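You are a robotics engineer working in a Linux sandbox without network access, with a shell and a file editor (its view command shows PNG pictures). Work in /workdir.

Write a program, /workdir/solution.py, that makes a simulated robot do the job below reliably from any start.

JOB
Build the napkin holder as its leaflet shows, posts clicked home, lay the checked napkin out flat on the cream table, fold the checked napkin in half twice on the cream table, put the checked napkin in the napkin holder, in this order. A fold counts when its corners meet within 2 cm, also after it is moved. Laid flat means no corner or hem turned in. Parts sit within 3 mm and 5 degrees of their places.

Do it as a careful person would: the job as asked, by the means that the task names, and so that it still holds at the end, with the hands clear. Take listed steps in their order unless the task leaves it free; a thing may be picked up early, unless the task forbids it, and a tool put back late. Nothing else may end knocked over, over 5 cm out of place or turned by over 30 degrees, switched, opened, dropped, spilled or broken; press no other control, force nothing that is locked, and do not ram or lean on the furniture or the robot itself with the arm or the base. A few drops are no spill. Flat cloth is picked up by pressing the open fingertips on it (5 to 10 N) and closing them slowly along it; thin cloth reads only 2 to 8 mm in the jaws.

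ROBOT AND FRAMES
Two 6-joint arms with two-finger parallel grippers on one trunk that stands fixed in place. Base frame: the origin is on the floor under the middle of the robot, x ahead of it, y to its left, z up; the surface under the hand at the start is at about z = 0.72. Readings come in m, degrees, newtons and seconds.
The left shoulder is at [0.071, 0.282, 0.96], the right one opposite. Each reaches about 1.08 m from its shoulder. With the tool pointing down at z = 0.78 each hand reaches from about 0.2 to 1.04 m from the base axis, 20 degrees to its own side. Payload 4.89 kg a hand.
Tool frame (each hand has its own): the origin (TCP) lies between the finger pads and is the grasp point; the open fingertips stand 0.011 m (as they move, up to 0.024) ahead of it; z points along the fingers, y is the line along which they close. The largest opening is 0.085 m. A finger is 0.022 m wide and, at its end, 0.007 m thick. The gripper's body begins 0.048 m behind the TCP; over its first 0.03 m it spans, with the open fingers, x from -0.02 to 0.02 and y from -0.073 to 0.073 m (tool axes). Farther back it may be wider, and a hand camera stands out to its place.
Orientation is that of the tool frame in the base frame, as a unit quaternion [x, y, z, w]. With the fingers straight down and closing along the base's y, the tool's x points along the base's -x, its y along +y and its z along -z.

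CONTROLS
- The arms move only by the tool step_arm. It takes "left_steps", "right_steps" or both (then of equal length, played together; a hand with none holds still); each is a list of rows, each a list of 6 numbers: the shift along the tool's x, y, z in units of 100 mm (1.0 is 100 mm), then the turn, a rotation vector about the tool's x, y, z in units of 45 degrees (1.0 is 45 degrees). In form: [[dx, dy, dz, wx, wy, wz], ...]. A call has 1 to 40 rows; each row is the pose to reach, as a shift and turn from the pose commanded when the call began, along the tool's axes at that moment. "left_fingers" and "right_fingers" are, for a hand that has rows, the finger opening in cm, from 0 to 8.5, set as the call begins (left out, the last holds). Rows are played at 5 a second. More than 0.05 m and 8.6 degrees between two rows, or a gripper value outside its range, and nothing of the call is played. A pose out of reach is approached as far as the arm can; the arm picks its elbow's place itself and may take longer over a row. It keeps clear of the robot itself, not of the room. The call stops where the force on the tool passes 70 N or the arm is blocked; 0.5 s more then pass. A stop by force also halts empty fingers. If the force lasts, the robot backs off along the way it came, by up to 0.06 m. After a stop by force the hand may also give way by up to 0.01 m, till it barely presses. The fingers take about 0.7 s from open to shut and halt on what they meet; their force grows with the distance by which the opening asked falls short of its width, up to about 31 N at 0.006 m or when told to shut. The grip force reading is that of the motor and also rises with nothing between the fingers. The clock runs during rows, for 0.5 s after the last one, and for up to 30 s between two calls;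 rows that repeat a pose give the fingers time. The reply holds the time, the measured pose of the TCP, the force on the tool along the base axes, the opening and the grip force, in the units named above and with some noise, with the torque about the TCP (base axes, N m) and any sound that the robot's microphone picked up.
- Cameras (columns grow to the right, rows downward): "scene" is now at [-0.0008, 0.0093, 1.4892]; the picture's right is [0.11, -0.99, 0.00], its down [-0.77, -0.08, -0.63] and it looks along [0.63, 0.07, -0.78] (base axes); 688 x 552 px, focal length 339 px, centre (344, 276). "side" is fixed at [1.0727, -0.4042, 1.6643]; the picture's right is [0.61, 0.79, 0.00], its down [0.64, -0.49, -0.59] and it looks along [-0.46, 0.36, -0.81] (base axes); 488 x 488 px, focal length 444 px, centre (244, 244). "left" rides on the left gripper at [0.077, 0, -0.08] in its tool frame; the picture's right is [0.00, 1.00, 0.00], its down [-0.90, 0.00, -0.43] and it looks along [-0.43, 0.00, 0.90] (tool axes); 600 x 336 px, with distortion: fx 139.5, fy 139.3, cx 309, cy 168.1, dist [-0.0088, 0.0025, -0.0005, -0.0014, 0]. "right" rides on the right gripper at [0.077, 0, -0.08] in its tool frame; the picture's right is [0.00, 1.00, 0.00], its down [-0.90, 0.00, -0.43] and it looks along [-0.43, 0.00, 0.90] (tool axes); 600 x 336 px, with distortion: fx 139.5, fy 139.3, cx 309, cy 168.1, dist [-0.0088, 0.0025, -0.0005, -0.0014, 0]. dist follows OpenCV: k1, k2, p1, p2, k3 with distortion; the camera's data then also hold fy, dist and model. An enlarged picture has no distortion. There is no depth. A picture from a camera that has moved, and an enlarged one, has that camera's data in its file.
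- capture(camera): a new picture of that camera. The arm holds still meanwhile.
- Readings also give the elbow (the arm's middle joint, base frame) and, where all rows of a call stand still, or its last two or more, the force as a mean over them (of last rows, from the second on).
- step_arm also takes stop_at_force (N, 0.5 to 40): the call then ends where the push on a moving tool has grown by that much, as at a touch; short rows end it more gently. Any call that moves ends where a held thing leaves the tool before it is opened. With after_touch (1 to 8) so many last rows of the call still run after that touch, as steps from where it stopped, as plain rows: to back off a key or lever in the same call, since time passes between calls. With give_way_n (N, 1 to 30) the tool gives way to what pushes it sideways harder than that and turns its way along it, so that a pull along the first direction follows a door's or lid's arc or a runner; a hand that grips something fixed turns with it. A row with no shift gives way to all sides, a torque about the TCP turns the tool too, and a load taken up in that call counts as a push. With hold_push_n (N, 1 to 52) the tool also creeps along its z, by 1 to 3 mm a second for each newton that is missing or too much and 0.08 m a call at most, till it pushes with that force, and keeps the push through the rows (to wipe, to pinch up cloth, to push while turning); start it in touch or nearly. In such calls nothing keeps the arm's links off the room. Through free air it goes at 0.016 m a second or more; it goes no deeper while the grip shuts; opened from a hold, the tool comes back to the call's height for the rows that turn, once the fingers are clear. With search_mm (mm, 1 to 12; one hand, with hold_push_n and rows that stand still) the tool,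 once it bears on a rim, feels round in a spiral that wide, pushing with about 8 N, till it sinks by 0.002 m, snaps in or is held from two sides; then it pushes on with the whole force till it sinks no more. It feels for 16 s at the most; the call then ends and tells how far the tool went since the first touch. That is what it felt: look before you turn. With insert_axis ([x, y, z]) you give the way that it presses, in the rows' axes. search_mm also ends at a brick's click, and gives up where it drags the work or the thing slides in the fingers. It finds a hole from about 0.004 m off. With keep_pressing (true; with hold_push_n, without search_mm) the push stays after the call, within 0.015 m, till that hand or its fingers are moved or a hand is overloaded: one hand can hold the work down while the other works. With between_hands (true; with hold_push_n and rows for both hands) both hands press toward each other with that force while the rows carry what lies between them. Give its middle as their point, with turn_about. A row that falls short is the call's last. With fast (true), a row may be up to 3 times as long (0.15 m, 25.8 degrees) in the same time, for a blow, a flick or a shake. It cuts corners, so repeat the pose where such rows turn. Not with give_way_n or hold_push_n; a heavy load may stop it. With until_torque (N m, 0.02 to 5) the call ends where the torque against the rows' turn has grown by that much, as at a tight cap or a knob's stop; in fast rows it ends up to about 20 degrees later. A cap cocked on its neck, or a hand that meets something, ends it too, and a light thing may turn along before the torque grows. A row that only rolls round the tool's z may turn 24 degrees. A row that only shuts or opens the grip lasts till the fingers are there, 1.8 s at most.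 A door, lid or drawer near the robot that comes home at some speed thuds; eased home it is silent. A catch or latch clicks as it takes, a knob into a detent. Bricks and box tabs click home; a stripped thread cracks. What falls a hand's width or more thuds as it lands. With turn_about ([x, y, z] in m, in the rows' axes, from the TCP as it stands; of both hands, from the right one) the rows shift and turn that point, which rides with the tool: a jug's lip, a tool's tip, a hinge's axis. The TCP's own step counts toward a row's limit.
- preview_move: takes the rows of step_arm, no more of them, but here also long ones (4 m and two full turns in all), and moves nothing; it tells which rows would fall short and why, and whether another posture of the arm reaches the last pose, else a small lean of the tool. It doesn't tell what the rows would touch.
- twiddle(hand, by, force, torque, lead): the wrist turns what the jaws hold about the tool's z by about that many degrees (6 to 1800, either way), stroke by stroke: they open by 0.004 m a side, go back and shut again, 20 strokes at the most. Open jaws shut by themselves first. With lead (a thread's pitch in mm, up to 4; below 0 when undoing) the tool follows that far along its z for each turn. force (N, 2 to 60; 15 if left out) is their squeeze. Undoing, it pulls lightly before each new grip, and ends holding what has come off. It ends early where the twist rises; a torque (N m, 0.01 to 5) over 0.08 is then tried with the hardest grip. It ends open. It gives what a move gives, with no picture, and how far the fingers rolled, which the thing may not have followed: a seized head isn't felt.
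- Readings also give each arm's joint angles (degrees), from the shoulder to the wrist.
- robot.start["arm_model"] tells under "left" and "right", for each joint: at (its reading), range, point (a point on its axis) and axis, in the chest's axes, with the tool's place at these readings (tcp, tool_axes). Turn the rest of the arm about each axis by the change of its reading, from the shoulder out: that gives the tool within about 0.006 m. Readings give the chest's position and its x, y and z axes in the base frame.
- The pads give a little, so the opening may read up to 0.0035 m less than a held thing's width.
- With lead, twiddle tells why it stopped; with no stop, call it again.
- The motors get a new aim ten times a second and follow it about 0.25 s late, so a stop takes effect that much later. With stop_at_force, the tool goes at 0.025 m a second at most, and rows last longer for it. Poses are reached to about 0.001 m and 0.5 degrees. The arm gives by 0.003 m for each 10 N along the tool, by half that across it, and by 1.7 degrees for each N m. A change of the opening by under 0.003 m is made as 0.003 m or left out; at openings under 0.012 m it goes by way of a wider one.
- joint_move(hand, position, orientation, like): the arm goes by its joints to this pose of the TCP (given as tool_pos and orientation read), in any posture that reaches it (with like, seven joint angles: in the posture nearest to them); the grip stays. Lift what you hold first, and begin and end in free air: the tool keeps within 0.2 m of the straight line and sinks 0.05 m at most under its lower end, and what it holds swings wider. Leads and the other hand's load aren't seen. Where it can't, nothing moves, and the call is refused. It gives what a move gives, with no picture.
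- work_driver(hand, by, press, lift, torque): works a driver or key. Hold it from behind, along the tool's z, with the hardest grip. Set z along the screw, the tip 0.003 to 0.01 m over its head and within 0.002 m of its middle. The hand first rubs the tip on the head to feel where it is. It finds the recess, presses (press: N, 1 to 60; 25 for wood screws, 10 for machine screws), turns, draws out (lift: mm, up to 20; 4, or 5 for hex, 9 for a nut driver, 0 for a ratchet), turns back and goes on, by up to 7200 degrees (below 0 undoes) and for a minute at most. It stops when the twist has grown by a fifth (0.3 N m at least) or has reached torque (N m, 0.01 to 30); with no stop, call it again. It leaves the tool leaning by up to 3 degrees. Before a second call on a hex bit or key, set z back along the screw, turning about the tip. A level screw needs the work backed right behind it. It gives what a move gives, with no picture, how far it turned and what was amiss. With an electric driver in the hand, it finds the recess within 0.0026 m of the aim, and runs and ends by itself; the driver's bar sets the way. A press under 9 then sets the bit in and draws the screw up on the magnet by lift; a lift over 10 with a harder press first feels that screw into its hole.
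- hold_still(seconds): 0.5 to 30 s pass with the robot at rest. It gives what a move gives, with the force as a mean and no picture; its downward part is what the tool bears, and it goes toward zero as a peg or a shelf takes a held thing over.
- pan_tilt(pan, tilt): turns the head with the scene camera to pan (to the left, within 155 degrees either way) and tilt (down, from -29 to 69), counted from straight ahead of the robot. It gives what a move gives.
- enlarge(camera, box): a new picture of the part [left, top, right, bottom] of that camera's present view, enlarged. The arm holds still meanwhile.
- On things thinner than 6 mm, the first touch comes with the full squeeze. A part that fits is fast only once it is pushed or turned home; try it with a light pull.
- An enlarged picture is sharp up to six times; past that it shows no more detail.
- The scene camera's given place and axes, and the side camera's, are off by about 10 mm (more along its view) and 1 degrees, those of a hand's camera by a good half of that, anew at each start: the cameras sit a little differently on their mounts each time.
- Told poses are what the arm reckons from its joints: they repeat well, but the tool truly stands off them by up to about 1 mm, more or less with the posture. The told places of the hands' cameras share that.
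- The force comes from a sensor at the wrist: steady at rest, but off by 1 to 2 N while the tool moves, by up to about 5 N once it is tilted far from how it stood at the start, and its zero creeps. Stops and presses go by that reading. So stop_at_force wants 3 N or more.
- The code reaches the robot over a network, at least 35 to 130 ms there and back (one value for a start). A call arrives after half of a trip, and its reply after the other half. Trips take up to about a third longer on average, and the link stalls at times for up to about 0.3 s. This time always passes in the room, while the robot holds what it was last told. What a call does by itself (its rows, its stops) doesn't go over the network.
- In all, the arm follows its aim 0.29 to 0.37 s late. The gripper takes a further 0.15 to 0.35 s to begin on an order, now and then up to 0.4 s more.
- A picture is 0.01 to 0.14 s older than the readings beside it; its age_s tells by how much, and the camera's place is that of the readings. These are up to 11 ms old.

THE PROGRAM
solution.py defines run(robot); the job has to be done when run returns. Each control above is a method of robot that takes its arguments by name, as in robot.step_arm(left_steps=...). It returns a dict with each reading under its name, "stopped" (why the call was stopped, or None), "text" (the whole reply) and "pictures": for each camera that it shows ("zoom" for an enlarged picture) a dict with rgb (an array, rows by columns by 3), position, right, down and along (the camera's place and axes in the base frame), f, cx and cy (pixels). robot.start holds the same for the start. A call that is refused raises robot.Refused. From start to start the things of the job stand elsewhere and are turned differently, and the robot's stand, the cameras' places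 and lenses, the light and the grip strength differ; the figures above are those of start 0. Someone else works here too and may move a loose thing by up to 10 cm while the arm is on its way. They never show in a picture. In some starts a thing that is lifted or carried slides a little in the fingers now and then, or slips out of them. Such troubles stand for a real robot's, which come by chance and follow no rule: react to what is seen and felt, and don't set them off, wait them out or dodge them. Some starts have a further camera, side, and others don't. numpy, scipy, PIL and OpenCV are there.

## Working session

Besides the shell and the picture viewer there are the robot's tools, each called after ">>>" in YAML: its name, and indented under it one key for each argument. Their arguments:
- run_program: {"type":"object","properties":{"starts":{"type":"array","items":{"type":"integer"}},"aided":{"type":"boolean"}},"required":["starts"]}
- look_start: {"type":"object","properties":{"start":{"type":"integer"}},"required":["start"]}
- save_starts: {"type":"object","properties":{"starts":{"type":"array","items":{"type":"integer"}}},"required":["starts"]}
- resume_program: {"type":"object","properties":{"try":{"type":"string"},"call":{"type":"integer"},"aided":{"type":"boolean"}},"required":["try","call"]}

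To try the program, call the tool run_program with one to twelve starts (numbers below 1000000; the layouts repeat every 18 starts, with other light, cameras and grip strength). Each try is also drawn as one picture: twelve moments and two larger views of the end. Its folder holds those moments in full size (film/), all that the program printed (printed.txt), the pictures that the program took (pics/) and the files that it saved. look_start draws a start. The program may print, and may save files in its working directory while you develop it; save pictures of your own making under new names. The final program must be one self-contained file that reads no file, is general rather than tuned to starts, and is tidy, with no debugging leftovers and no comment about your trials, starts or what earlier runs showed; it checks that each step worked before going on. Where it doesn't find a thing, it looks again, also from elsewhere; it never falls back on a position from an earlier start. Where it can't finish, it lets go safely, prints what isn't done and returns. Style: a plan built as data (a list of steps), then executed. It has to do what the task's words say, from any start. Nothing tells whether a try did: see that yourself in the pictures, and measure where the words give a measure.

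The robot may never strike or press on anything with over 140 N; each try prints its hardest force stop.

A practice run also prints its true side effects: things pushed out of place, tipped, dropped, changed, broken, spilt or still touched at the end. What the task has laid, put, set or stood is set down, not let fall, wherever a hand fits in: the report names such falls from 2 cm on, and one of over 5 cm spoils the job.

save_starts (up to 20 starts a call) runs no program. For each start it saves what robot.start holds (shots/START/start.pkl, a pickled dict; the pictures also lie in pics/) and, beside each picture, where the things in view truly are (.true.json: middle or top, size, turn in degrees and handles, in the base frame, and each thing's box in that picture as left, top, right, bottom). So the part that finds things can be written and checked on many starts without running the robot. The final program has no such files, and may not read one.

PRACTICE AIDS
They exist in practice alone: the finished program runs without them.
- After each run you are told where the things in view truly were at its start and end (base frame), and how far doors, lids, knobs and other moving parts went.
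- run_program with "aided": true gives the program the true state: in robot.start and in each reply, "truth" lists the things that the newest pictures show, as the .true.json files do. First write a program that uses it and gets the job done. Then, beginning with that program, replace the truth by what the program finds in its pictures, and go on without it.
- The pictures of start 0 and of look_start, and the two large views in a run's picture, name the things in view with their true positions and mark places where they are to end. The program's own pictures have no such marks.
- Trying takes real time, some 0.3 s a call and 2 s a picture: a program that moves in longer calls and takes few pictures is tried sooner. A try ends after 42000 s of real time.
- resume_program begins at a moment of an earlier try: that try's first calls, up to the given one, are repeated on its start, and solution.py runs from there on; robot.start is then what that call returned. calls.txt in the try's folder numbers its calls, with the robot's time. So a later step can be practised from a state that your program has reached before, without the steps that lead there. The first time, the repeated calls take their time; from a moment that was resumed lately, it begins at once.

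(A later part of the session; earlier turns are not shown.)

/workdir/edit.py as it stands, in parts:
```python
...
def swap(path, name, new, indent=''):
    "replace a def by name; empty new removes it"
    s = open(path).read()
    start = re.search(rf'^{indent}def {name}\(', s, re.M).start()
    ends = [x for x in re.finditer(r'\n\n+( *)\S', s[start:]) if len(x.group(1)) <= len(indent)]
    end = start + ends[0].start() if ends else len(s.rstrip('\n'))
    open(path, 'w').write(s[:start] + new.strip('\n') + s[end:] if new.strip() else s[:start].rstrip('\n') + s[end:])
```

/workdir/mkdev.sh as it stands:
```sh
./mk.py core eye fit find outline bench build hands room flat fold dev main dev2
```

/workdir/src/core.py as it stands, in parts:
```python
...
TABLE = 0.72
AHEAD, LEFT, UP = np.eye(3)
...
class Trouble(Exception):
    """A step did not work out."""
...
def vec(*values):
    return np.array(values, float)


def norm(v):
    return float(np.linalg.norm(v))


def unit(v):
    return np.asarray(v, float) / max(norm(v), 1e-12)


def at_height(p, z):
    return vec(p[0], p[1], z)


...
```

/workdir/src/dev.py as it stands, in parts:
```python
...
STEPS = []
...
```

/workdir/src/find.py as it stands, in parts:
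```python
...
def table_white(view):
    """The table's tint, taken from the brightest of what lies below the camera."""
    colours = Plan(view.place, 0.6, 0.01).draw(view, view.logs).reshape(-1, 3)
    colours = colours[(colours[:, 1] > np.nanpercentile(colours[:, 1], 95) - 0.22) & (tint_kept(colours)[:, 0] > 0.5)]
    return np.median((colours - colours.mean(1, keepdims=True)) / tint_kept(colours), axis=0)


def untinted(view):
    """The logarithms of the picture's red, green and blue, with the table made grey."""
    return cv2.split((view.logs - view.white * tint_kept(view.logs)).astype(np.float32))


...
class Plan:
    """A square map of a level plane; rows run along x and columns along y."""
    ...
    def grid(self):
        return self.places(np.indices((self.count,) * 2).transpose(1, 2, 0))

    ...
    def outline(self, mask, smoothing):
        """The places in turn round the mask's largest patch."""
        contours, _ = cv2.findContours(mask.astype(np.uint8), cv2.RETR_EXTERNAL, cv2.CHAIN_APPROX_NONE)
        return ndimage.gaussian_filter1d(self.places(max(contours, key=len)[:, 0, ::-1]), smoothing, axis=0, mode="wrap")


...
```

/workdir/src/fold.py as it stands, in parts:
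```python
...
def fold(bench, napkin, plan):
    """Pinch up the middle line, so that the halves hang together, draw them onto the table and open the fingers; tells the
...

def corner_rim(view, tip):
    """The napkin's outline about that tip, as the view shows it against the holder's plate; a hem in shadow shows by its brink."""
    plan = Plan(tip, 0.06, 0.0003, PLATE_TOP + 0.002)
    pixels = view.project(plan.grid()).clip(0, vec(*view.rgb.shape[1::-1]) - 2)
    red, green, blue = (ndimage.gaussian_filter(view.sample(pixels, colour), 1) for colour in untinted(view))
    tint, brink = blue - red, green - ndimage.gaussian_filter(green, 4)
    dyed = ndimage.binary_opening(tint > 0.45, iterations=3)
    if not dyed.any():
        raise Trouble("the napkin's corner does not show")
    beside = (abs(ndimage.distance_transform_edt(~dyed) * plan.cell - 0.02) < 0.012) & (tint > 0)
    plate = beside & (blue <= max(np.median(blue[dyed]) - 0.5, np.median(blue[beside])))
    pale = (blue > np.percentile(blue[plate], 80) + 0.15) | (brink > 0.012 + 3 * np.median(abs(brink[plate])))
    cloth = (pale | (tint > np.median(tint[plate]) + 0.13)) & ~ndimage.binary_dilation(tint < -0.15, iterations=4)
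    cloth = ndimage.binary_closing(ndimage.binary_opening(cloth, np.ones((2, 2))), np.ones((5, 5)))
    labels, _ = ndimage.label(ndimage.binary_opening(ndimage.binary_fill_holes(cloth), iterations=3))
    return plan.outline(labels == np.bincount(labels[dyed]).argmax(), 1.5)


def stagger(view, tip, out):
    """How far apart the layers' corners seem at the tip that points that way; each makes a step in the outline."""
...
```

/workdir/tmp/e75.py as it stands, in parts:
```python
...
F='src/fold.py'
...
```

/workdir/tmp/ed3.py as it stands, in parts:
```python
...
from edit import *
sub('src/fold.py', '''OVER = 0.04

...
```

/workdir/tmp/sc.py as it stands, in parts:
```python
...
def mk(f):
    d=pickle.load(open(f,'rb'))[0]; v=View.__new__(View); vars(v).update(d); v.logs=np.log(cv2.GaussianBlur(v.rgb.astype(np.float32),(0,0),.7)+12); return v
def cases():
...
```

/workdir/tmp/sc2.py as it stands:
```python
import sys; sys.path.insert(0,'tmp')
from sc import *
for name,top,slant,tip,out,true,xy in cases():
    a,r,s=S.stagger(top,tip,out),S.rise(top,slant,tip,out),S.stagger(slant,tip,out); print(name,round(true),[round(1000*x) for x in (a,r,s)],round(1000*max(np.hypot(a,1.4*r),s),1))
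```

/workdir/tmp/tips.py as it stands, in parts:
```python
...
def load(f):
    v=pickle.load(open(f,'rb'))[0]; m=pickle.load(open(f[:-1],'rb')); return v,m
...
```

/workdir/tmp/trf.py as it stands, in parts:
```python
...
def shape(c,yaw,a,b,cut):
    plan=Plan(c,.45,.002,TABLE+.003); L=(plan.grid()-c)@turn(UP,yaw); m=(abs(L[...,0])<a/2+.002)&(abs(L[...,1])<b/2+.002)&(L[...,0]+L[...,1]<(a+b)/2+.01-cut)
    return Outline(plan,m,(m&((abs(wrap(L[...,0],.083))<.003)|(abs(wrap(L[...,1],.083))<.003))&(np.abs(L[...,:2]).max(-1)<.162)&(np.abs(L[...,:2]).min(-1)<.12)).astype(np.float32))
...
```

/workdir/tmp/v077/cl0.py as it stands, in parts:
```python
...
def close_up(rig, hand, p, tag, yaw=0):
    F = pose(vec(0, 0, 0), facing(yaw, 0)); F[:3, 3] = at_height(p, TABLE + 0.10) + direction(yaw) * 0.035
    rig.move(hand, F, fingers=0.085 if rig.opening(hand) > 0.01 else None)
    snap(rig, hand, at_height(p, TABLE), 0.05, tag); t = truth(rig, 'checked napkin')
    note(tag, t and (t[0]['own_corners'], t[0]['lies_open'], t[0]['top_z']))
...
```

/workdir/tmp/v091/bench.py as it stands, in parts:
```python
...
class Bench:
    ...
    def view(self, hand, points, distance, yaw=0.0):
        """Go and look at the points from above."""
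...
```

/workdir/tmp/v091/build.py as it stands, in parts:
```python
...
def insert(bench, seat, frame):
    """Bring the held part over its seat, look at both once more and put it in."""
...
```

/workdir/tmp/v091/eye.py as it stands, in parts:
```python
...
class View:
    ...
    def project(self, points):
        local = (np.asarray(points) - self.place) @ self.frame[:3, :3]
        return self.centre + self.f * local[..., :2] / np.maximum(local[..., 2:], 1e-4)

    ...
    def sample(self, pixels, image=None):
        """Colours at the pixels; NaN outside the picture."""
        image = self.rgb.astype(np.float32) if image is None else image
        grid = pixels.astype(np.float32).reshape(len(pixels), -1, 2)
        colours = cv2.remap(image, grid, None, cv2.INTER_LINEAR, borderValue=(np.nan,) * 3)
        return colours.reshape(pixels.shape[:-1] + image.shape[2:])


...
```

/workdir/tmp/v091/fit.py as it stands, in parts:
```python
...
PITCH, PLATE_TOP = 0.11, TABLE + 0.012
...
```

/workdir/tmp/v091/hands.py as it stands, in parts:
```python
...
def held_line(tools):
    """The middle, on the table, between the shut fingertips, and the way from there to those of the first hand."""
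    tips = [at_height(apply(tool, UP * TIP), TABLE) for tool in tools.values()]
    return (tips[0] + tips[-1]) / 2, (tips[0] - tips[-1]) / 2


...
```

View /workdir/tmp/k.png

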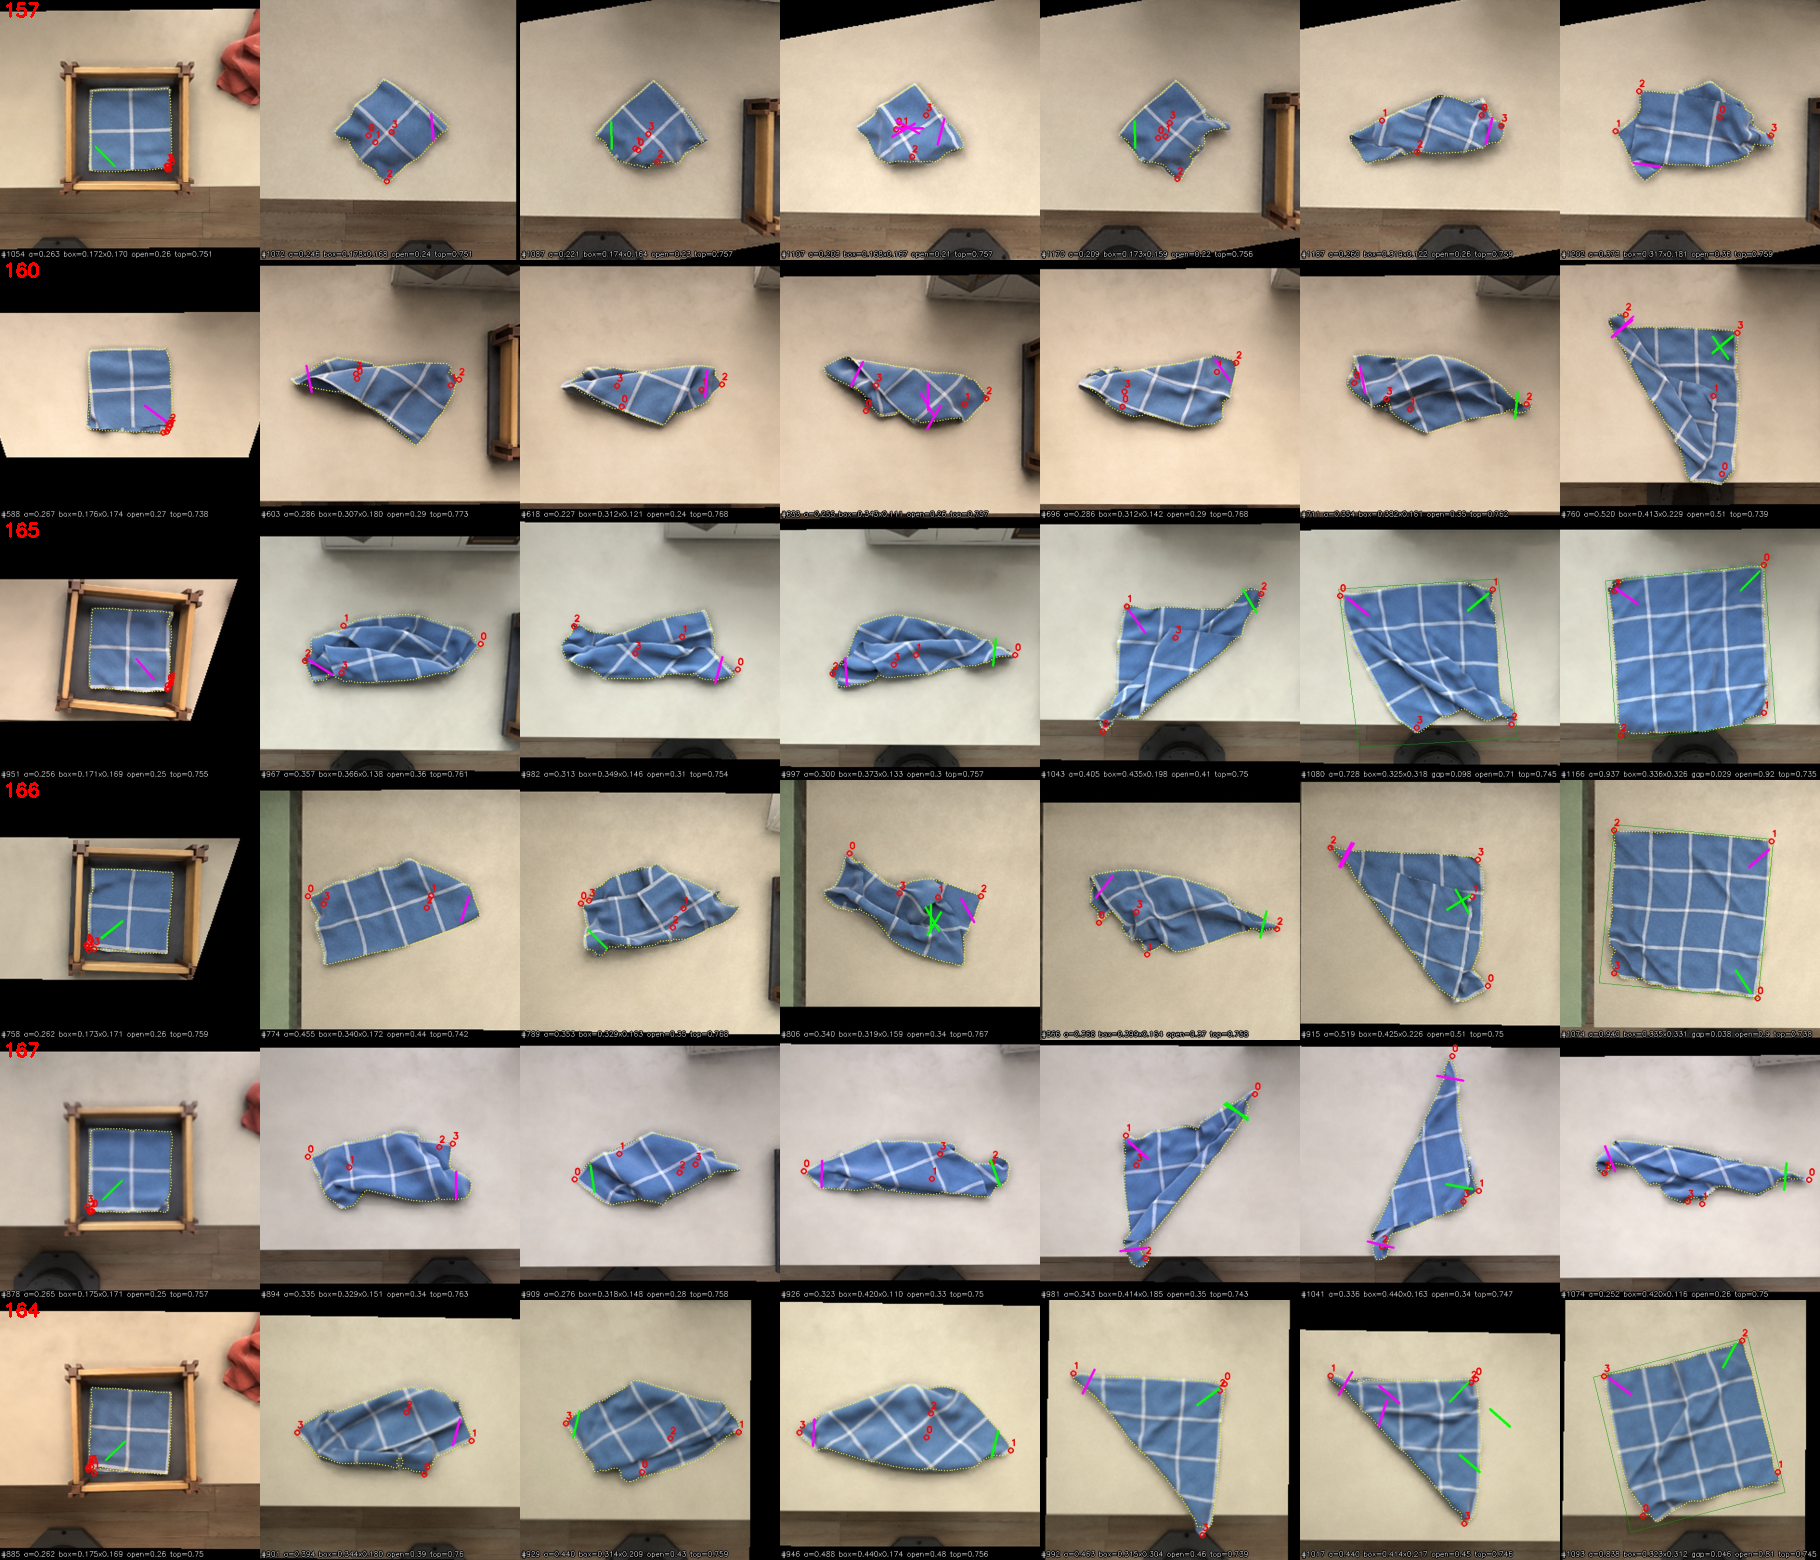

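```bash
cd /workdir; cat > tmp/prof.py <<'EOF'
import glob,re,collections,ast
T=collections.defaultdict(lambda:[0,0,0,0])
for d in sorted(glob.glob('runs/091_start*')):
    t0=r0=0;ph='asm';z={'l':1,'r':1};o={'l':1,'r':1}
    for l in open(d+'/log.txt'):
        if 'STEP lay' in l: ph='cloth'
        if not l.startswith('#'): continue
        w=l.split(); t=float(w[1][2:]); r=int(w[2][5:]); k=w[3]; rows=0
        if k=='step_arm':
            rows=int(re.search(r"_steps': (\d+)",l).group(1))
            hs=re.findall(r'\| ([lr]) \[\s*\S+\s+\S+\s+(\S+?)\s*\] F.*?o=(\S+) g=(\S+)',l)
            held=any(float(g)>12 and float(oo)<.02 for _,_,oo,g in hs); hi=all(float(zz)>.8 and z[h]>.8 for h,zz,_,_ in hs)
            k='push' if 'hold_push' in l else 'stopf' if 'stop_at' in l else 'held' if held else 'air' if hi else 'updown'
            for h,zz,_,_ in hs: z[h]=float(zz)
        a=T[ph,k]; a[0]+=1; a[1]+=t-t0; a[2]+=r-r0; a[3]+=rows*.2; t0,r0=t,r
tot=sum(a[2] for a in T.values())
for k,a in sorted(T.items()): print(k,a[0],'robot',round(a[1]),'rows',round(a[3]),'real',a[2],f'{100*a[2]/tot:.0f}%',round(a[2]/max(a[1],1),1))
EOF
python3 tmp/prof.py; cat src/core.py | sed -n 150,244p; grep -n "def travel" -A75 src/bench.py
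```

```text
('asm', 'air') 646 robot 2408 rows 1607 real 1979 2% 0.8
('asm', 'enlarge') 975 robot 0 rows 0 real 572 1% 572.0
('asm', 'held') 690 robot 1510 rows 882 real 1811 2% 1.2
('asm', 'push') 40 robot 291 rows 40 real 502 1% 1.7
('asm', 'stopf') 572 robot 1207 rows 808 real 1466 2% 1.2
('asm', 'updown') 594 robot 1118 rows 515 real 1206 1% 1.1
('cloth', 'air') 3215 robot 10916 rows 6673 real 8888 11% 0.8
('cloth', 'capture') 12 robot 0 rows 0 real 14 0% 14.0
('cloth', 'enlarge') 999 robot 0 rows 0 real 604 1% 604.0
('cloth', 'held') 1361 robot 4240 rows 2825 real 21907 27% 5.2
('cloth', 'push') 2160 robot 5559 rows 3399 real 25888 32% 4.7
('cloth', 'stopf') 1105 robot 2155 rows 1378 real 6773 8% 3.1
('cloth', 'updown') 2426 robot 3853 rows 1683 real 10139 12% 2.6
        solution = self.solve(frame)
        rough = heading(frame[:3, 3] - self.root) if solution is None else \
            (solution[0][0] - solution[0][5]) * self.mirror[1]
        return rough + wrap(yaw - rough)

    def line(self, begin, end):
        """The pose as a function of the share of the way, and the turn in degrees."""
        swings = [swing_and_yaw(f[:3, :3])[0] for f in (begin, end)]
        yaws = [self.yaw(f) for f in (begin, end)]

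        def between(s):
            axes = rotation(swings[0] + s * (swings[1] - swings[0])) @ facing(yaws[0] + s * (yaws[1] - yaws[0]))
            return pose(begin[:3, 3] + s * (end[:3, 3] - begin[:3, 3]), axes)

        stops = [between(s)[:3, :3] for s in np.linspace(0, 1, 5)]
        return between, 4 * max(np.degrees(Rotation.from_matrix(a.T @ b).magnitude())
                                for a, b in zip(stops, stops[1:]))


class Rig:
    """The robot's calls, in poses of the base frame."""

    def __init__(self, robot):
        self.robot = robot
        self.state, self.snaps = dict(robot.start), 0
        self.arms = {hand: Arm(hand, robot.start) for hand in HANDS}

    def call(self, name, **arguments):
        reply = getattr(self.robot, name)(**arguments)
        self.state.update(reply)
        self.snaps += bool(re.search(r"heard:.*(snap|click)", reply["text"]))
        return reply

    def tool(self, hand):
        return pose(self.state[hand + "_tool_pos"], Rotation.from_quat(self.state[hand + "_orientation"]).as_matrix())

    def place(self, hand):
        return np.array(self.state[hand + "_tool_pos"])

    def force(self, hand):
        return np.array(self.state[hand + "_ft_force"])

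    def opening(self, hand):
        return self.state[hand + "_opening"]

    def rows(self, paths, speed):
        """Cut the hands' paths, which have equally many stops, into rows that they play together."""
        rows = {hand: [] for hand in paths}
        last = {hand: self.tool(hand) for hand in paths}
        for stops in zip(*paths.values()):
            goal = dict(zip(paths, stops))
            lines = {hand: self.arms[hand].line(last[hand], goal[hand]) for hand in paths}
            count = max(max(norm(goal[h][:3, 3] - last[h][:3, 3]) * 5 / speed, lines[h][1] / 8.2) for h in paths)
            count = max(1, int(np.ceil(count - 0.02)))
            for hand in paths:
                rows[hand] += [lines[hand][0](k / count) for k in range(1, count + 1)]
            last = goal
        return rows

    def follow(self, paths, speed=0.24, fingers=None, rest=0, **options):
        """Move along straight pieces at `speed` (m/s); `fingers` is an opening in m."""
        rows = self.rows(paths, speed)
        rows = {hand: frames + frames[-1:] * rest for hand, frames in rows.items()}
        origin, count = {hand: self.tool(hand) for hand in paths}, max(map(len, rows.values()))
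        for first in range(0, count, 40):
            arguments = dict(options)
            for hand, frames in rows.items():
                steps = [np.linalg.inv(origin[hand]) @ frame for frame in frames[first:first + 40]]
                arguments[hand + "_steps"] = [
                    np.r_[s[:3, 3] * 10, Rotation.from_matrix(s[:3, :3]).as_rotvec() * 4 / np.pi].tolist()
                    for s in steps]
                origin[hand] = origin[hand] @ steps[-1]
                if fingers is not None:
                    arguments[hand + "_fingers"] = 100 * float(fingers)
            reply = self.call("step_arm", **arguments)
            # Cloth that only brushes off a finger ends a call too; the opening tells afterwards what is still held.
            parted = re.search(r"row (\d+).*left the tool", reply["stopped"] or "")
            if parted and count > 1:
                return self.follow({hand: frames[first + int(parted[1]) - 1:] for hand, frames in rows.items()}, speed, fingers, **options)
            if reply["stopped"]:
                break
        return reply

    def move(self, hand, *stops, **options):
        return self.follow({hand: stops}, **options)

    def nudge(self, hand, shift, **options):
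        return self.move(hand, shifted(self.tool(hand), shift), **options)

    def stay(self, hands, rows=2, fingers=None, **options):
        for hand in [hands] if isinstance(hands, str) else hands:
            options[hand + "_steps"] = [[0.0] * 6] * rows
            if fingers is not None:
                options[hand + "_fingers"] = 100 * float(fingers)
        return self.call("step_arm", **options)
125:    def travel(self, hand, goal, fingers=None, speed=0.24):
126-        """Up, across and down to the goal, by the lowest way that is free."""
127-        here, blocks = self.rig.tool(hand), self.blocks()
128-        stops = next((stops for stops in self.ways(hand, here, goal) if self.passable(hand, stops, blocks)), None)
129-        if stops is None:
130-            raise Trouble(f"no free way for the {hand} hand")
131-        stops = [b for a, b in zip([here] + stops, stops + [goal]) if not np.allclose(a, b)]
132-        reply = self.rig.move(hand, *stops or [goal], fingers=fingers, speed=speed)
133-        if reply["stopped"] or norm(self.rig.place(hand) - goal[:3, 3]) > 0.01:
134-            raise Trouble(f"the {hand} hand did not get there: {reply['stopped']}")
135-
136-    def park(self, hand):
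137-        spot = vec(0.33, SIDES[hand] * 0.75, 1.08)
138-        if norm(self.rig.place(hand) - spot) > 0.05:
139-            self.travel(hand, pose(spot, facing(SIDES[hand] * 20)))
140-
141-    def take_over(self, hand):
142-        """Get the other arm out of this one's way."""
143-        self.park(other(hand))
144-
145-    def viewpoint(self, hand, target, distance, yaw=0.0):
146-        """A pose from which the hand's camera sees the target from as straight above as the arm allows."""
147-        out, blocks = heading(target - self.rig.arms[hand].root), self.blocks()
148-        for lean in (-10, 0, 10, 20, 30, 40, 50):
149-            tool = self.eyes[hand].aim(target, distance, turn(direction(out - 90), lean) @ facing(yaw))
150-            if self.room(hand, tool, 0.085, blocks) > 0.02:
151-                return tool
152-        return None
153-
154-    def view(self, hand, points, distance, yaw=0.0):
155-        """Go and look at the points from above."""
156-        tool = self.viewpoint(hand, np.mean(points, axis=0), distance, yaw)
157-        if tool is None:
158-            raise Trouble(f"the {hand} hand's camera can't get there")
159-        self.take_over(hand)
160-        self.travel(hand, tool, fingers=0.085)
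161-        return self.eyes[hand].look(points)
162-
163-    def nearer_hand(self, place):
164-        return min(HANDS, key=lambda hand: abs(norm(at_height(place - self.rig.arms[hand].root, 0)) - 0.5))
165-
166-    def supports(self, middle, half, cell):
167-        """Points of a grid about `middle` on the table or on the plate."""
168-        places = Plan(middle, half, cell).grid().reshape(-1, 3)
169-        places = places[inside(self.table, places) > -0.01]
170-        on_plate = np.abs(apply(np.linalg.inv(self.holder), places)[:, :2]).max(1) < SLAB.half[0]
171-        places[on_plate, 2] = self.holder[2, 3]
172-        return places
173-
174-
175-def apart(bench, tools):
176-    """The least distance between the two hands and arms in these poses."""
177-    balls, own = [], hand_balls(0.06)
178-    for hand, tool in tools.items():
179-        arm = bench.rig.arms[hand]
180-        joints = (arm.solve(tool) or (None, np.array([arm.root, apply(tool, -UP * arm.hand)])))[1]
181-        links = np.linspace(joints[:-1], joints[1:], 5).reshape(-1, 3)
182-        balls.append(np.r_[np.c_[apply(tool, own[:, :3]), own[:, 3]], np.c_[links, np.full(len(links), 0.072)]])
183-    first, second = balls[0][:, None], balls[1]
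184-    return (np.linalg.norm((first - second)[..., :3], axis=2) - (first + second)[..., 3]).min()
185-
186-
187-def touching(point, axes, opening=0.0):
188-    """The tool pose whose fingertips stand over the point, with their lowest edge at its height."""
189-    drop = 0.011 * abs(axes[2, 0]) + (opening / 2 + 0.007) * abs(axes[2, 1])
190-    return pose(point + UP * drop - axes[:, 2] * tip_reach(opening), axes)
191-
192-
193-def area(middle, half, height=0.05):
194-    """The corners of a box that stands on the table."""
195-    return at_height(middle, TABLE + height / 2) + SIGNS * (half, half, height / 2)
196-
197-
198-# ---------------------------------------------------------------- grips and regrips
199-
200-SEATS = {("post", k): pose(PEGS[k] + UP * POST.half[2]) for k in range(4)}
```

```bash
cd /workdir; python3 tmp/tips.py loose2 0.06 320 5
```

```text
(no output)
```

View /workdir/tmp/k.png

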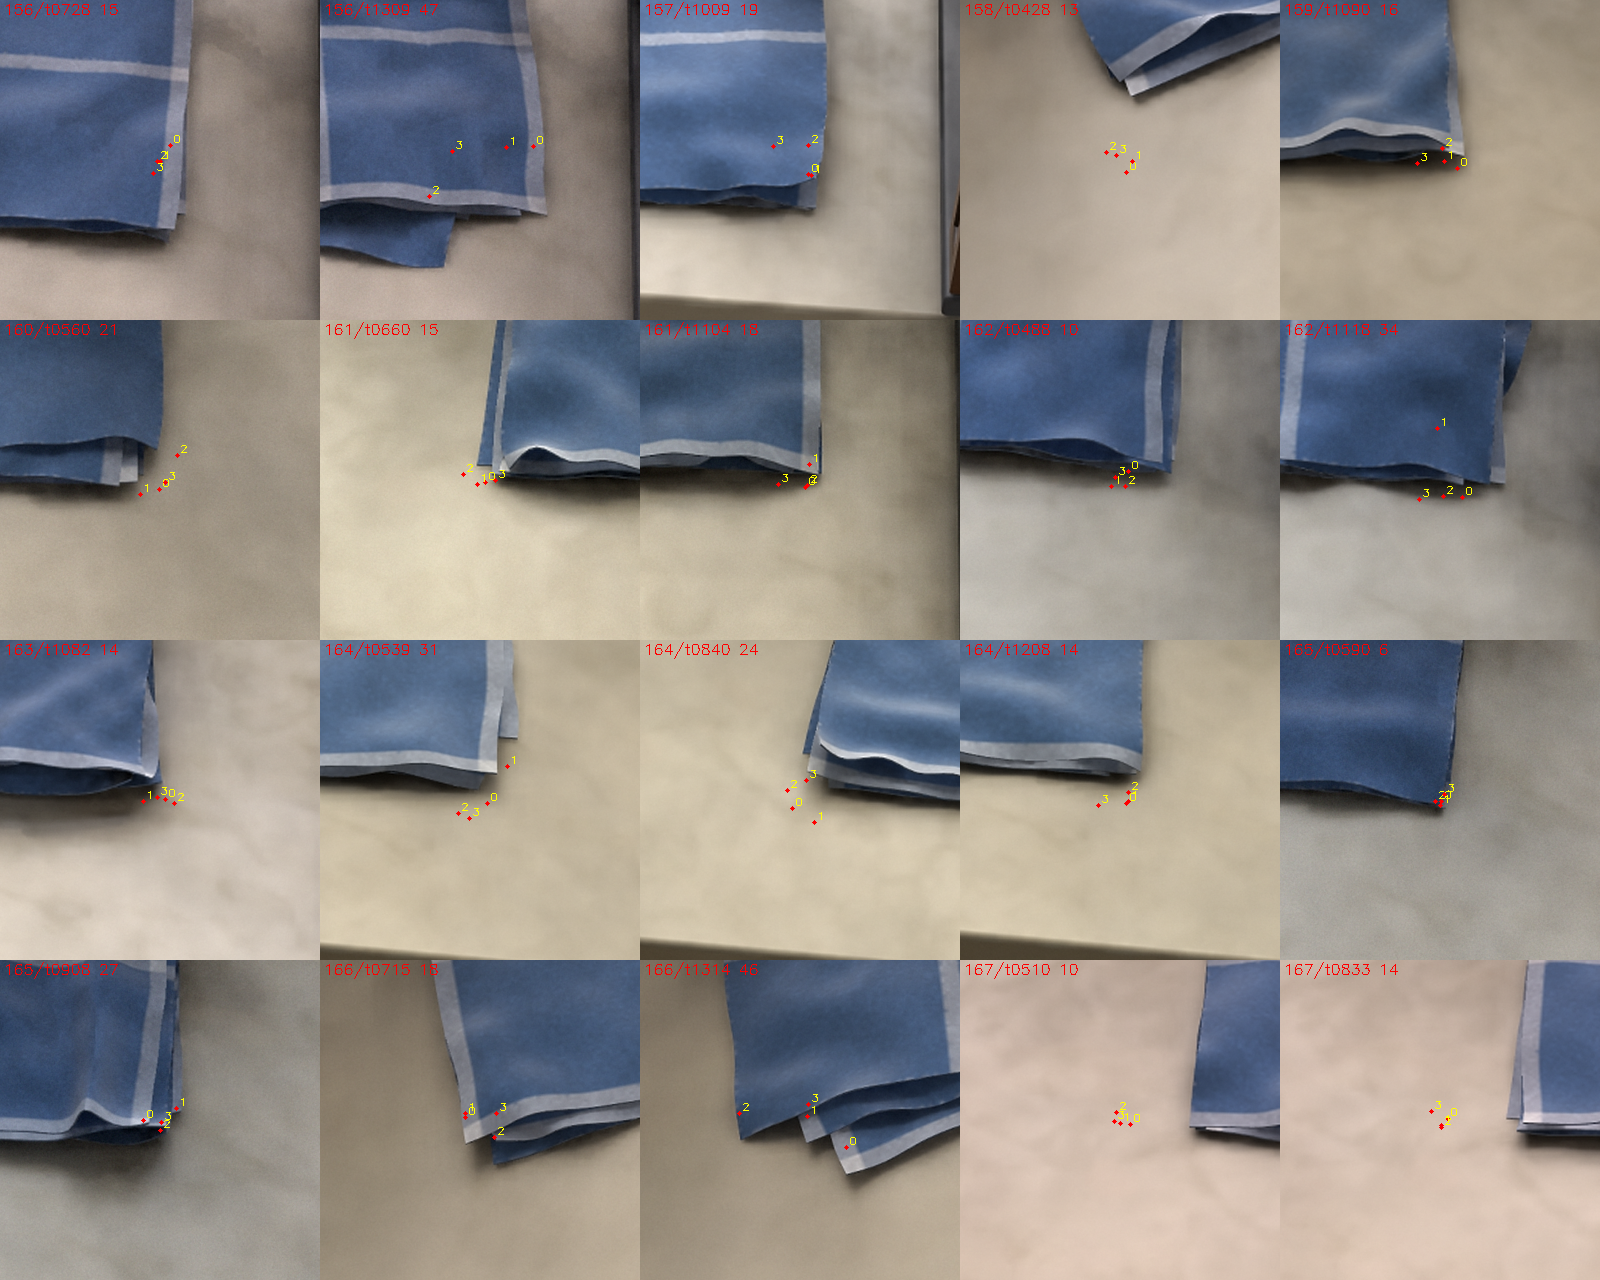

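```bash
cd /workdir; grep -n "pan_tilt" src/{core,eye,fit,find,outline,bench,build,hands,room,flat,fold}.py; grep -l pan_tilt runs/*/log.txt | head -3; sed -n 1,36p src/find.py; python3 - <<'EOF'
from edit import *
swap('src/fold.py','corner_rim','''def corner_rim(view, tip):
    """The napkin's outline about that tip. Against the holder's plate, a white hem in shadow shows only by its brink."""
    plan = Plan(tip, 0.06, 0.0003, tip[2])
    pixels = view.project(plan.grid()).clip(0, vec(*view.rgb.shape[1::-1]) - 2)
    red, green, blue = (ndimage.gaussian_filter(view.sample(pixels, colour), 1) for colour in untinted(view))
    tint, brink = blue - red, green - ndimage.gaussian_filter(green, 4)
    cloth, dyed = tint > 0.16, ndimage.binary_opening(tint > 0.42, iterations=3)
    if not dyed.any():
        raise Trouble("the napkin's corner does not show")
    if tip[2] > PLATE_TOP:
        beside = (abs(ndimage.distance_transform_edt(~dyed) * plan.cell - 0.02) < 0.012) & (tint > 0)
        plate = beside & (blue <= max(np.median(blue[dyed]) - 0.5, np.median(blue[beside])))
        pale = (blue > np.percentile(blue[plate], 80) + 0.15) | (brink > 0.012 + 3 * np.median(abs(brink[plate])))
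        cloth = (pale | (tint > np.median(tint[plate]) + 0.13)) & ~ndimage.binary_dilation(tint < -0.15, iterations=4)
    cloth = ndimage.binary_closing(ndimage.binary_opening(cloth, np.ones((2, 2))), np.ones((5, 5)))
    labels, _ = ndimage.label(ndimage.binary_opening(ndimage.binary_fill_holes(cloth), iterations=3))
    return plan.outline(labels == np.bincount(labels[dyed]).argmax(), 1.5)
''')
EOF
./mkdev.sh; cat > tmp/sc3.py <<'EOF'
import sys; sys.path.insert(0,'tmp')
from sc import *
for f in sorted(glob.glob('runs/091*/t*_loose2.pkl')):
    m=pickle.load(open(f[:-1],'rb')); c=m['corners']; v=mk(f); v.white=table_white(v); tip=at_height(m['tip'],TABLE+.004); mid=held_line(m['tools'])[0]; h=unit(held_line(m['tools'])[1]); h*=np.sign(h@(tip-mid)); u=np.cross(UP,h); u*=np.sign(u@(tip-mid)); out=unit(u+h)
    rim=S.corner_rim(v,tip); tip=rim[np.argmax(rim@out)]
    e=S.stagger(v,tip,out); cv2.putText(S.STEPS[-1],f'{f[14:23]} {1000*max(norm(a-b) for a in c for b in c):.0f} e{1000*e:.0f}',(2,24),0,.7,(0,0,255),2)
for name,top,slant,tip,out,true,xy in cases():
    if name.startswith('161/t06'): S.stagger(top,tip,out)
ims=[cv2.resize(i,(260,260),interpolation=cv2.INTER_AREA) for i in S.STEPS]; cv2.imwrite('tmp/k.png',np.vstack([np.hstack(ims[i:i+7]) for i in range(0,len(ims),7)]))
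EOF
python3 tmp/sc3.py
```

```text
runs/007_start14/log.txt
runs/007_start16/log.txt
runs/007_start4/log.txt


# ---------------------------------------------------------------- finding things

def ramp(values, zero, one):
    return np.clip((values - zero) / (one - zero), 0, 1)


def tint_kept(logs):
    """The share of their tint that colours keep; the camera washes it out of the brightest."""
    return ramp(logs[..., 1:2], np.log(268), np.log(225))


def table_white(view):
    """The table's tint, taken from the brightest of what lies below the camera."""
    colours = Plan(view.place, 0.6, 0.01).draw(view, view.logs).reshape(-1, 3)
    colours = colours[(colours[:, 1] > np.nanpercentile(colours[:, 1], 95) - 0.22) & (tint_kept(colours)[:, 0] > 0.5)]
    return np.median((colours - colours.mean(1, keepdims=True)) / tint_kept(colours), axis=0)


def untinted(view):
    """The logarithms of the picture's red, green and blue, with the table made grey."""
    return cv2.split((view.logs - view.white * tint_kept(view.logs)).astype(np.float32))


def colour_maps(view):
    """How much each pixel looks like the table, the plate, a post, a slat or the napkin."""
    red, green, blue = (cv2.GaussianBlur(colour, (0, 0), 0.8) for colour in untinted(view))
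    warm, pink = red - blue, red + blue - 2 * green
    light = green - np.percentile(green, 90)
    return {"table": ramp(abs(warm), 0.11, 0.06) * ramp(abs(pink), 0.08, 0.04) * ramp(light, -0.9, -0.6),
            PLATE: ramp(warm, -0.07, -0.13) * ramp(warm, -0.4, -0.3) * ramp(pink, -0.04, 0),
            POST: ramp(pink, 0.02, 0.07) * ramp(pink, 0.42, 0.32) * ramp(warm, -0.13, -0.03),
            SLAT: ramp(warm, 0.15, 0.28) * ramp(pink, 0.06, 0.01),
            "napkin": ramp(warm, -0.28, -0.38)}
Traceback (most recent call last):
  File "/workdir/tmp/sc3.py", line 6, in <module>
    e=S.stagger(v,tip,out); cv2.putText(S.STEPS[-1],f'{f[14:23]} {1000*max(norm(a-b) for a in c for b in c):.0f} e{1000*e:.0f}',(2,24),0,.7,(0,0,255),2)
  File "/workdir/solution.py", line 2763, in stagger
    rim = corner_rim(view, tip)
  File "/workdir/solution.py", line 2750, in corner_rim
    raise Trouble("the napkin's corner does not show")
S.Trouble: the napkin's corner does not show
```

View /workdir/tmp/k.png

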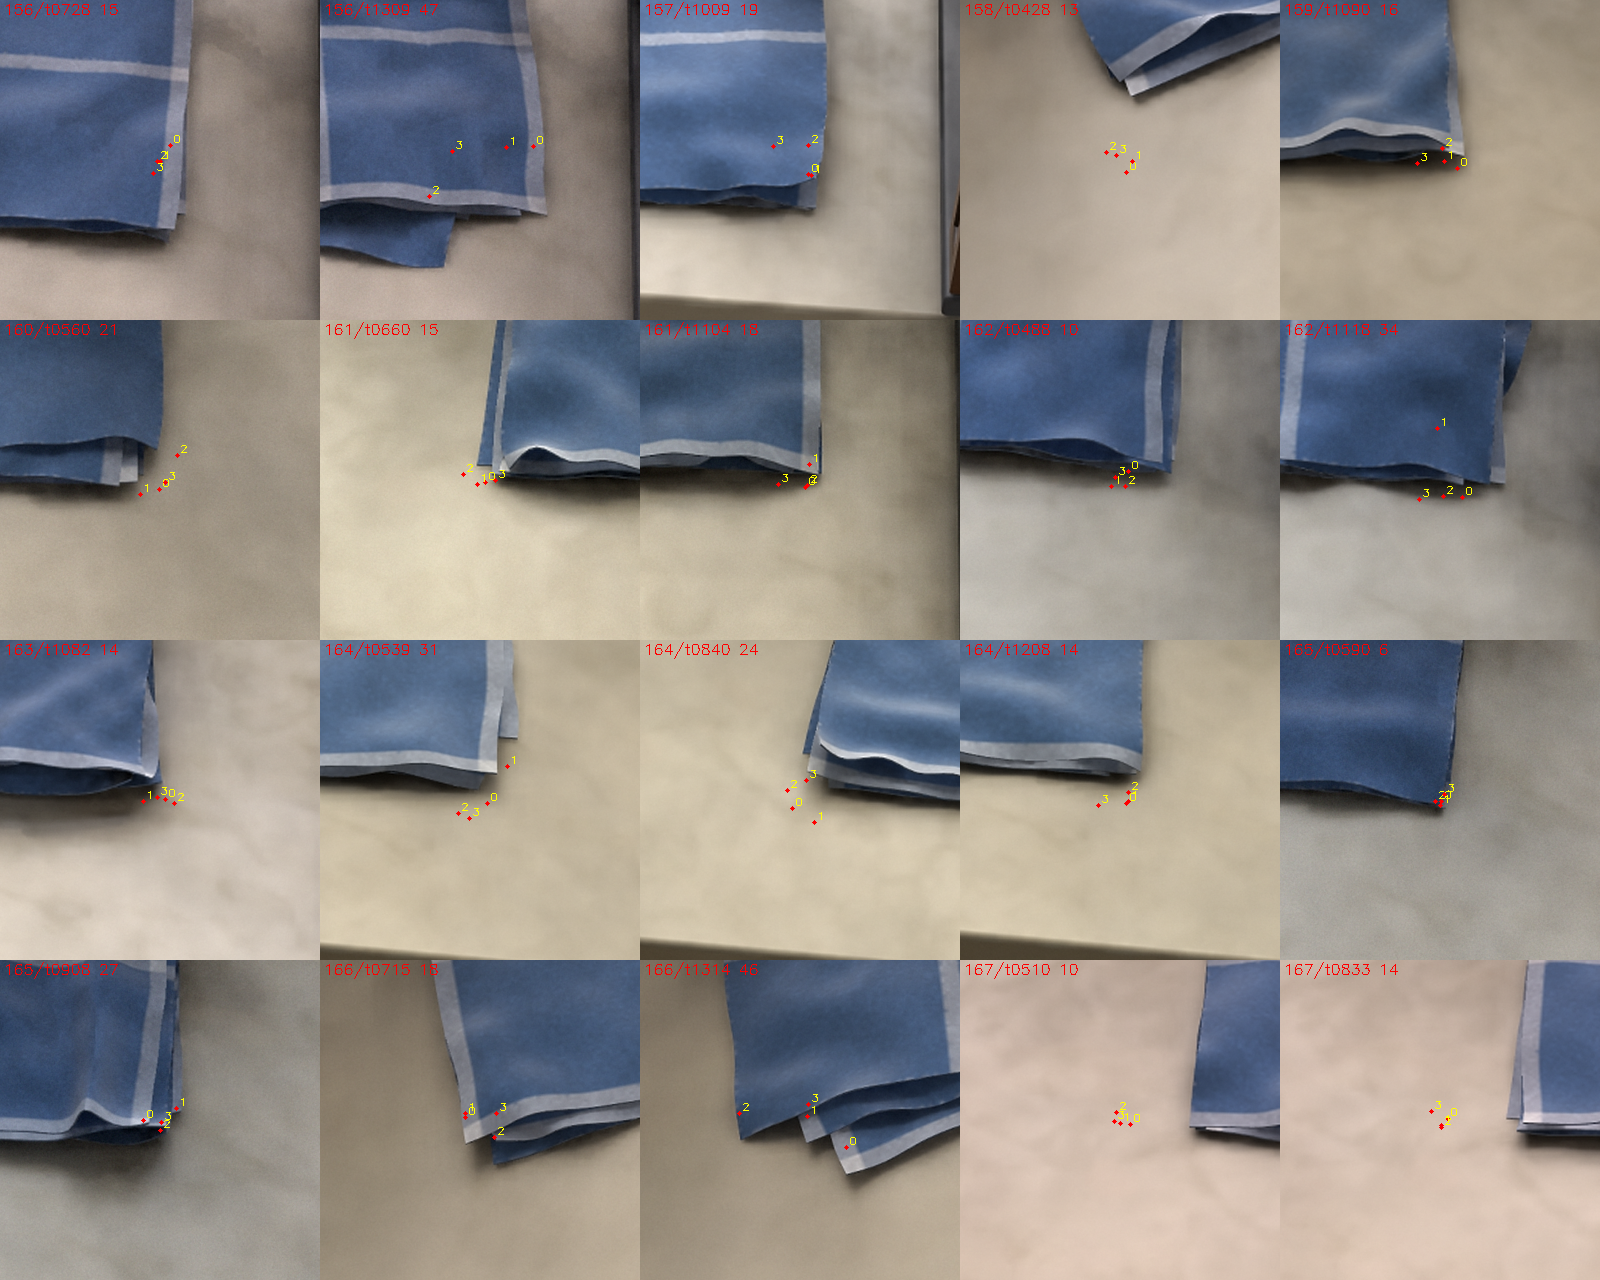

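```bash
cd /workdir; python3 - <<'EOF'
from edit import *
swap('src/fold.py','corner_rim','''def close_up(view, tip):
    """A fine map about that tip, with how blue and how bright it is and where the napkin's dye shows."""
    plan = Plan(tip, 0.06, 0.0003, tip[2])
    pixels = view.project(plan.grid()).clip(0, vec(*view.rgb.shape[1::-1]) - 2)
    red, green, blue = (ndimage.gaussian_filter(view.sample(pixels, colour), 1) for colour in untinted(view))
    dyed = ndimage.binary_opening(blue - red > 0.45, iterations=8)
    if not dyed.any():
        raise Trouble("the napkin's corner does not show")
    return plan, blue - red, green, dyed


def corner_rim(view, tip):
    """The napkin's outline about that tip. Against the holder's plate, a white hem in shadow shows only by its brink."""
    plan, tint, light, dyed = close_up(view, tip)
    beside = abs(ndimage.distance_transform_edt(~dyed) * plan.cell - 0.02) < 0.012
    if tip[2] < PLATE_TOP:
        cloth = tint > np.median(tint[beside]) + 0.14
    else:
        plate = beside & (tint > 0) & (light <= max(np.median(light[dyed]) - 0.3, np.median(light[beside & (tint > 0)])))
        brink = light - ndimage.gaussian_filter(light, 4)
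        pale = (light > np.percentile(light[plate], 80) + 0.15) | (brink > 0.012 + 3 * np.median(abs(brink[plate])))
        cloth = (pale | (tint > np.median(tint[plate]) + 0.13)) & ~ndimage.binary_dilation(tint < -0.15, iterations=4)
    cloth = ndimage.binary_closing(ndimage.binary_opening(cloth, np.ones((2, 2))), np.ones((5, 5)))
    labels, _ = ndimage.label(ndimage.binary_opening(ndimage.binary_fill_holes(cloth), iterations=3))
    return plan.outline(labels == np.bincount(labels[dyed]).argmax(), 1.5)
''')
EOF
./mkdev.sh; sed -i 's/rim=S.corner_rim(v,tip); tip=rim\[np.argmax(rim@out)\]/plan,*_,dyed=S.close_up(v,tip); rim=plan.places(np.argwhere(dyed)); tip=rim[np.argmax(rim@out)]/' tmp/sc3.py;  python3 tmp/sc3.py; python3 tmp/sc2.py | paste - - -
```

```text
156/t0745 14 [12, 6, 0] 14.6	157/t1026 18 [0, 15, 0] 21.1	158/t0445 11 [11, 1, 11] 11.5
159/t1107 20 [15, 7, 0] 17.6	161/t0677 19 [40, -1, 19] 40.5	161/t1121 15 [1, 2, 0] 3.3
162/t0505 12 [9, 3, 0] 10.6	162/t1135 25 [26, 7, 26] 27.7	163/t1099 17 [0, 15, 13] 20.7
164/t0556 21 [22, 12, 0] 27.5	164/t0857 22 [14, 13, 0] 23.0	164/t1225 14 [14, 6, 0] 16.7
165/t0607 5 [0, 2, 0] 2.8	165/t0925 19 [18, 17, 1] 29.9	166/t0732 20 [7, 7, 15] 14.8
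167/t0527 12 [12, 5, 5] 13.8	167/t0850 16 [12, 9, 17] 17.6	144/106 12 [14, 5, 0] 15.7
144/108 13 [14, 5, 0] 15.5	146/120 15 [0, 9, 0] 12.8	146/122 16 [6, 8, 6] 12.8
148/102 27 [10, 12, 33] 33.1	148/104 25 [9, 10, 0] 16.6	149/93 21 [16, 1, 28] 28.3
149/114 22 [15, 8, 16] 18.7	150/87 46 [47, 8, 47] 48.1	151/99 9 [0, 4, 0] 5.9
152/81 19 [16, 3, 17] 16.7	153/87 12 [34, 4, 1] 34.3	153/106 17 [10, 9, 0] 15.8
153/108 19 [8, 7, 9] 12.7	155/90 11 [0, 4, 0] 5.9	
```

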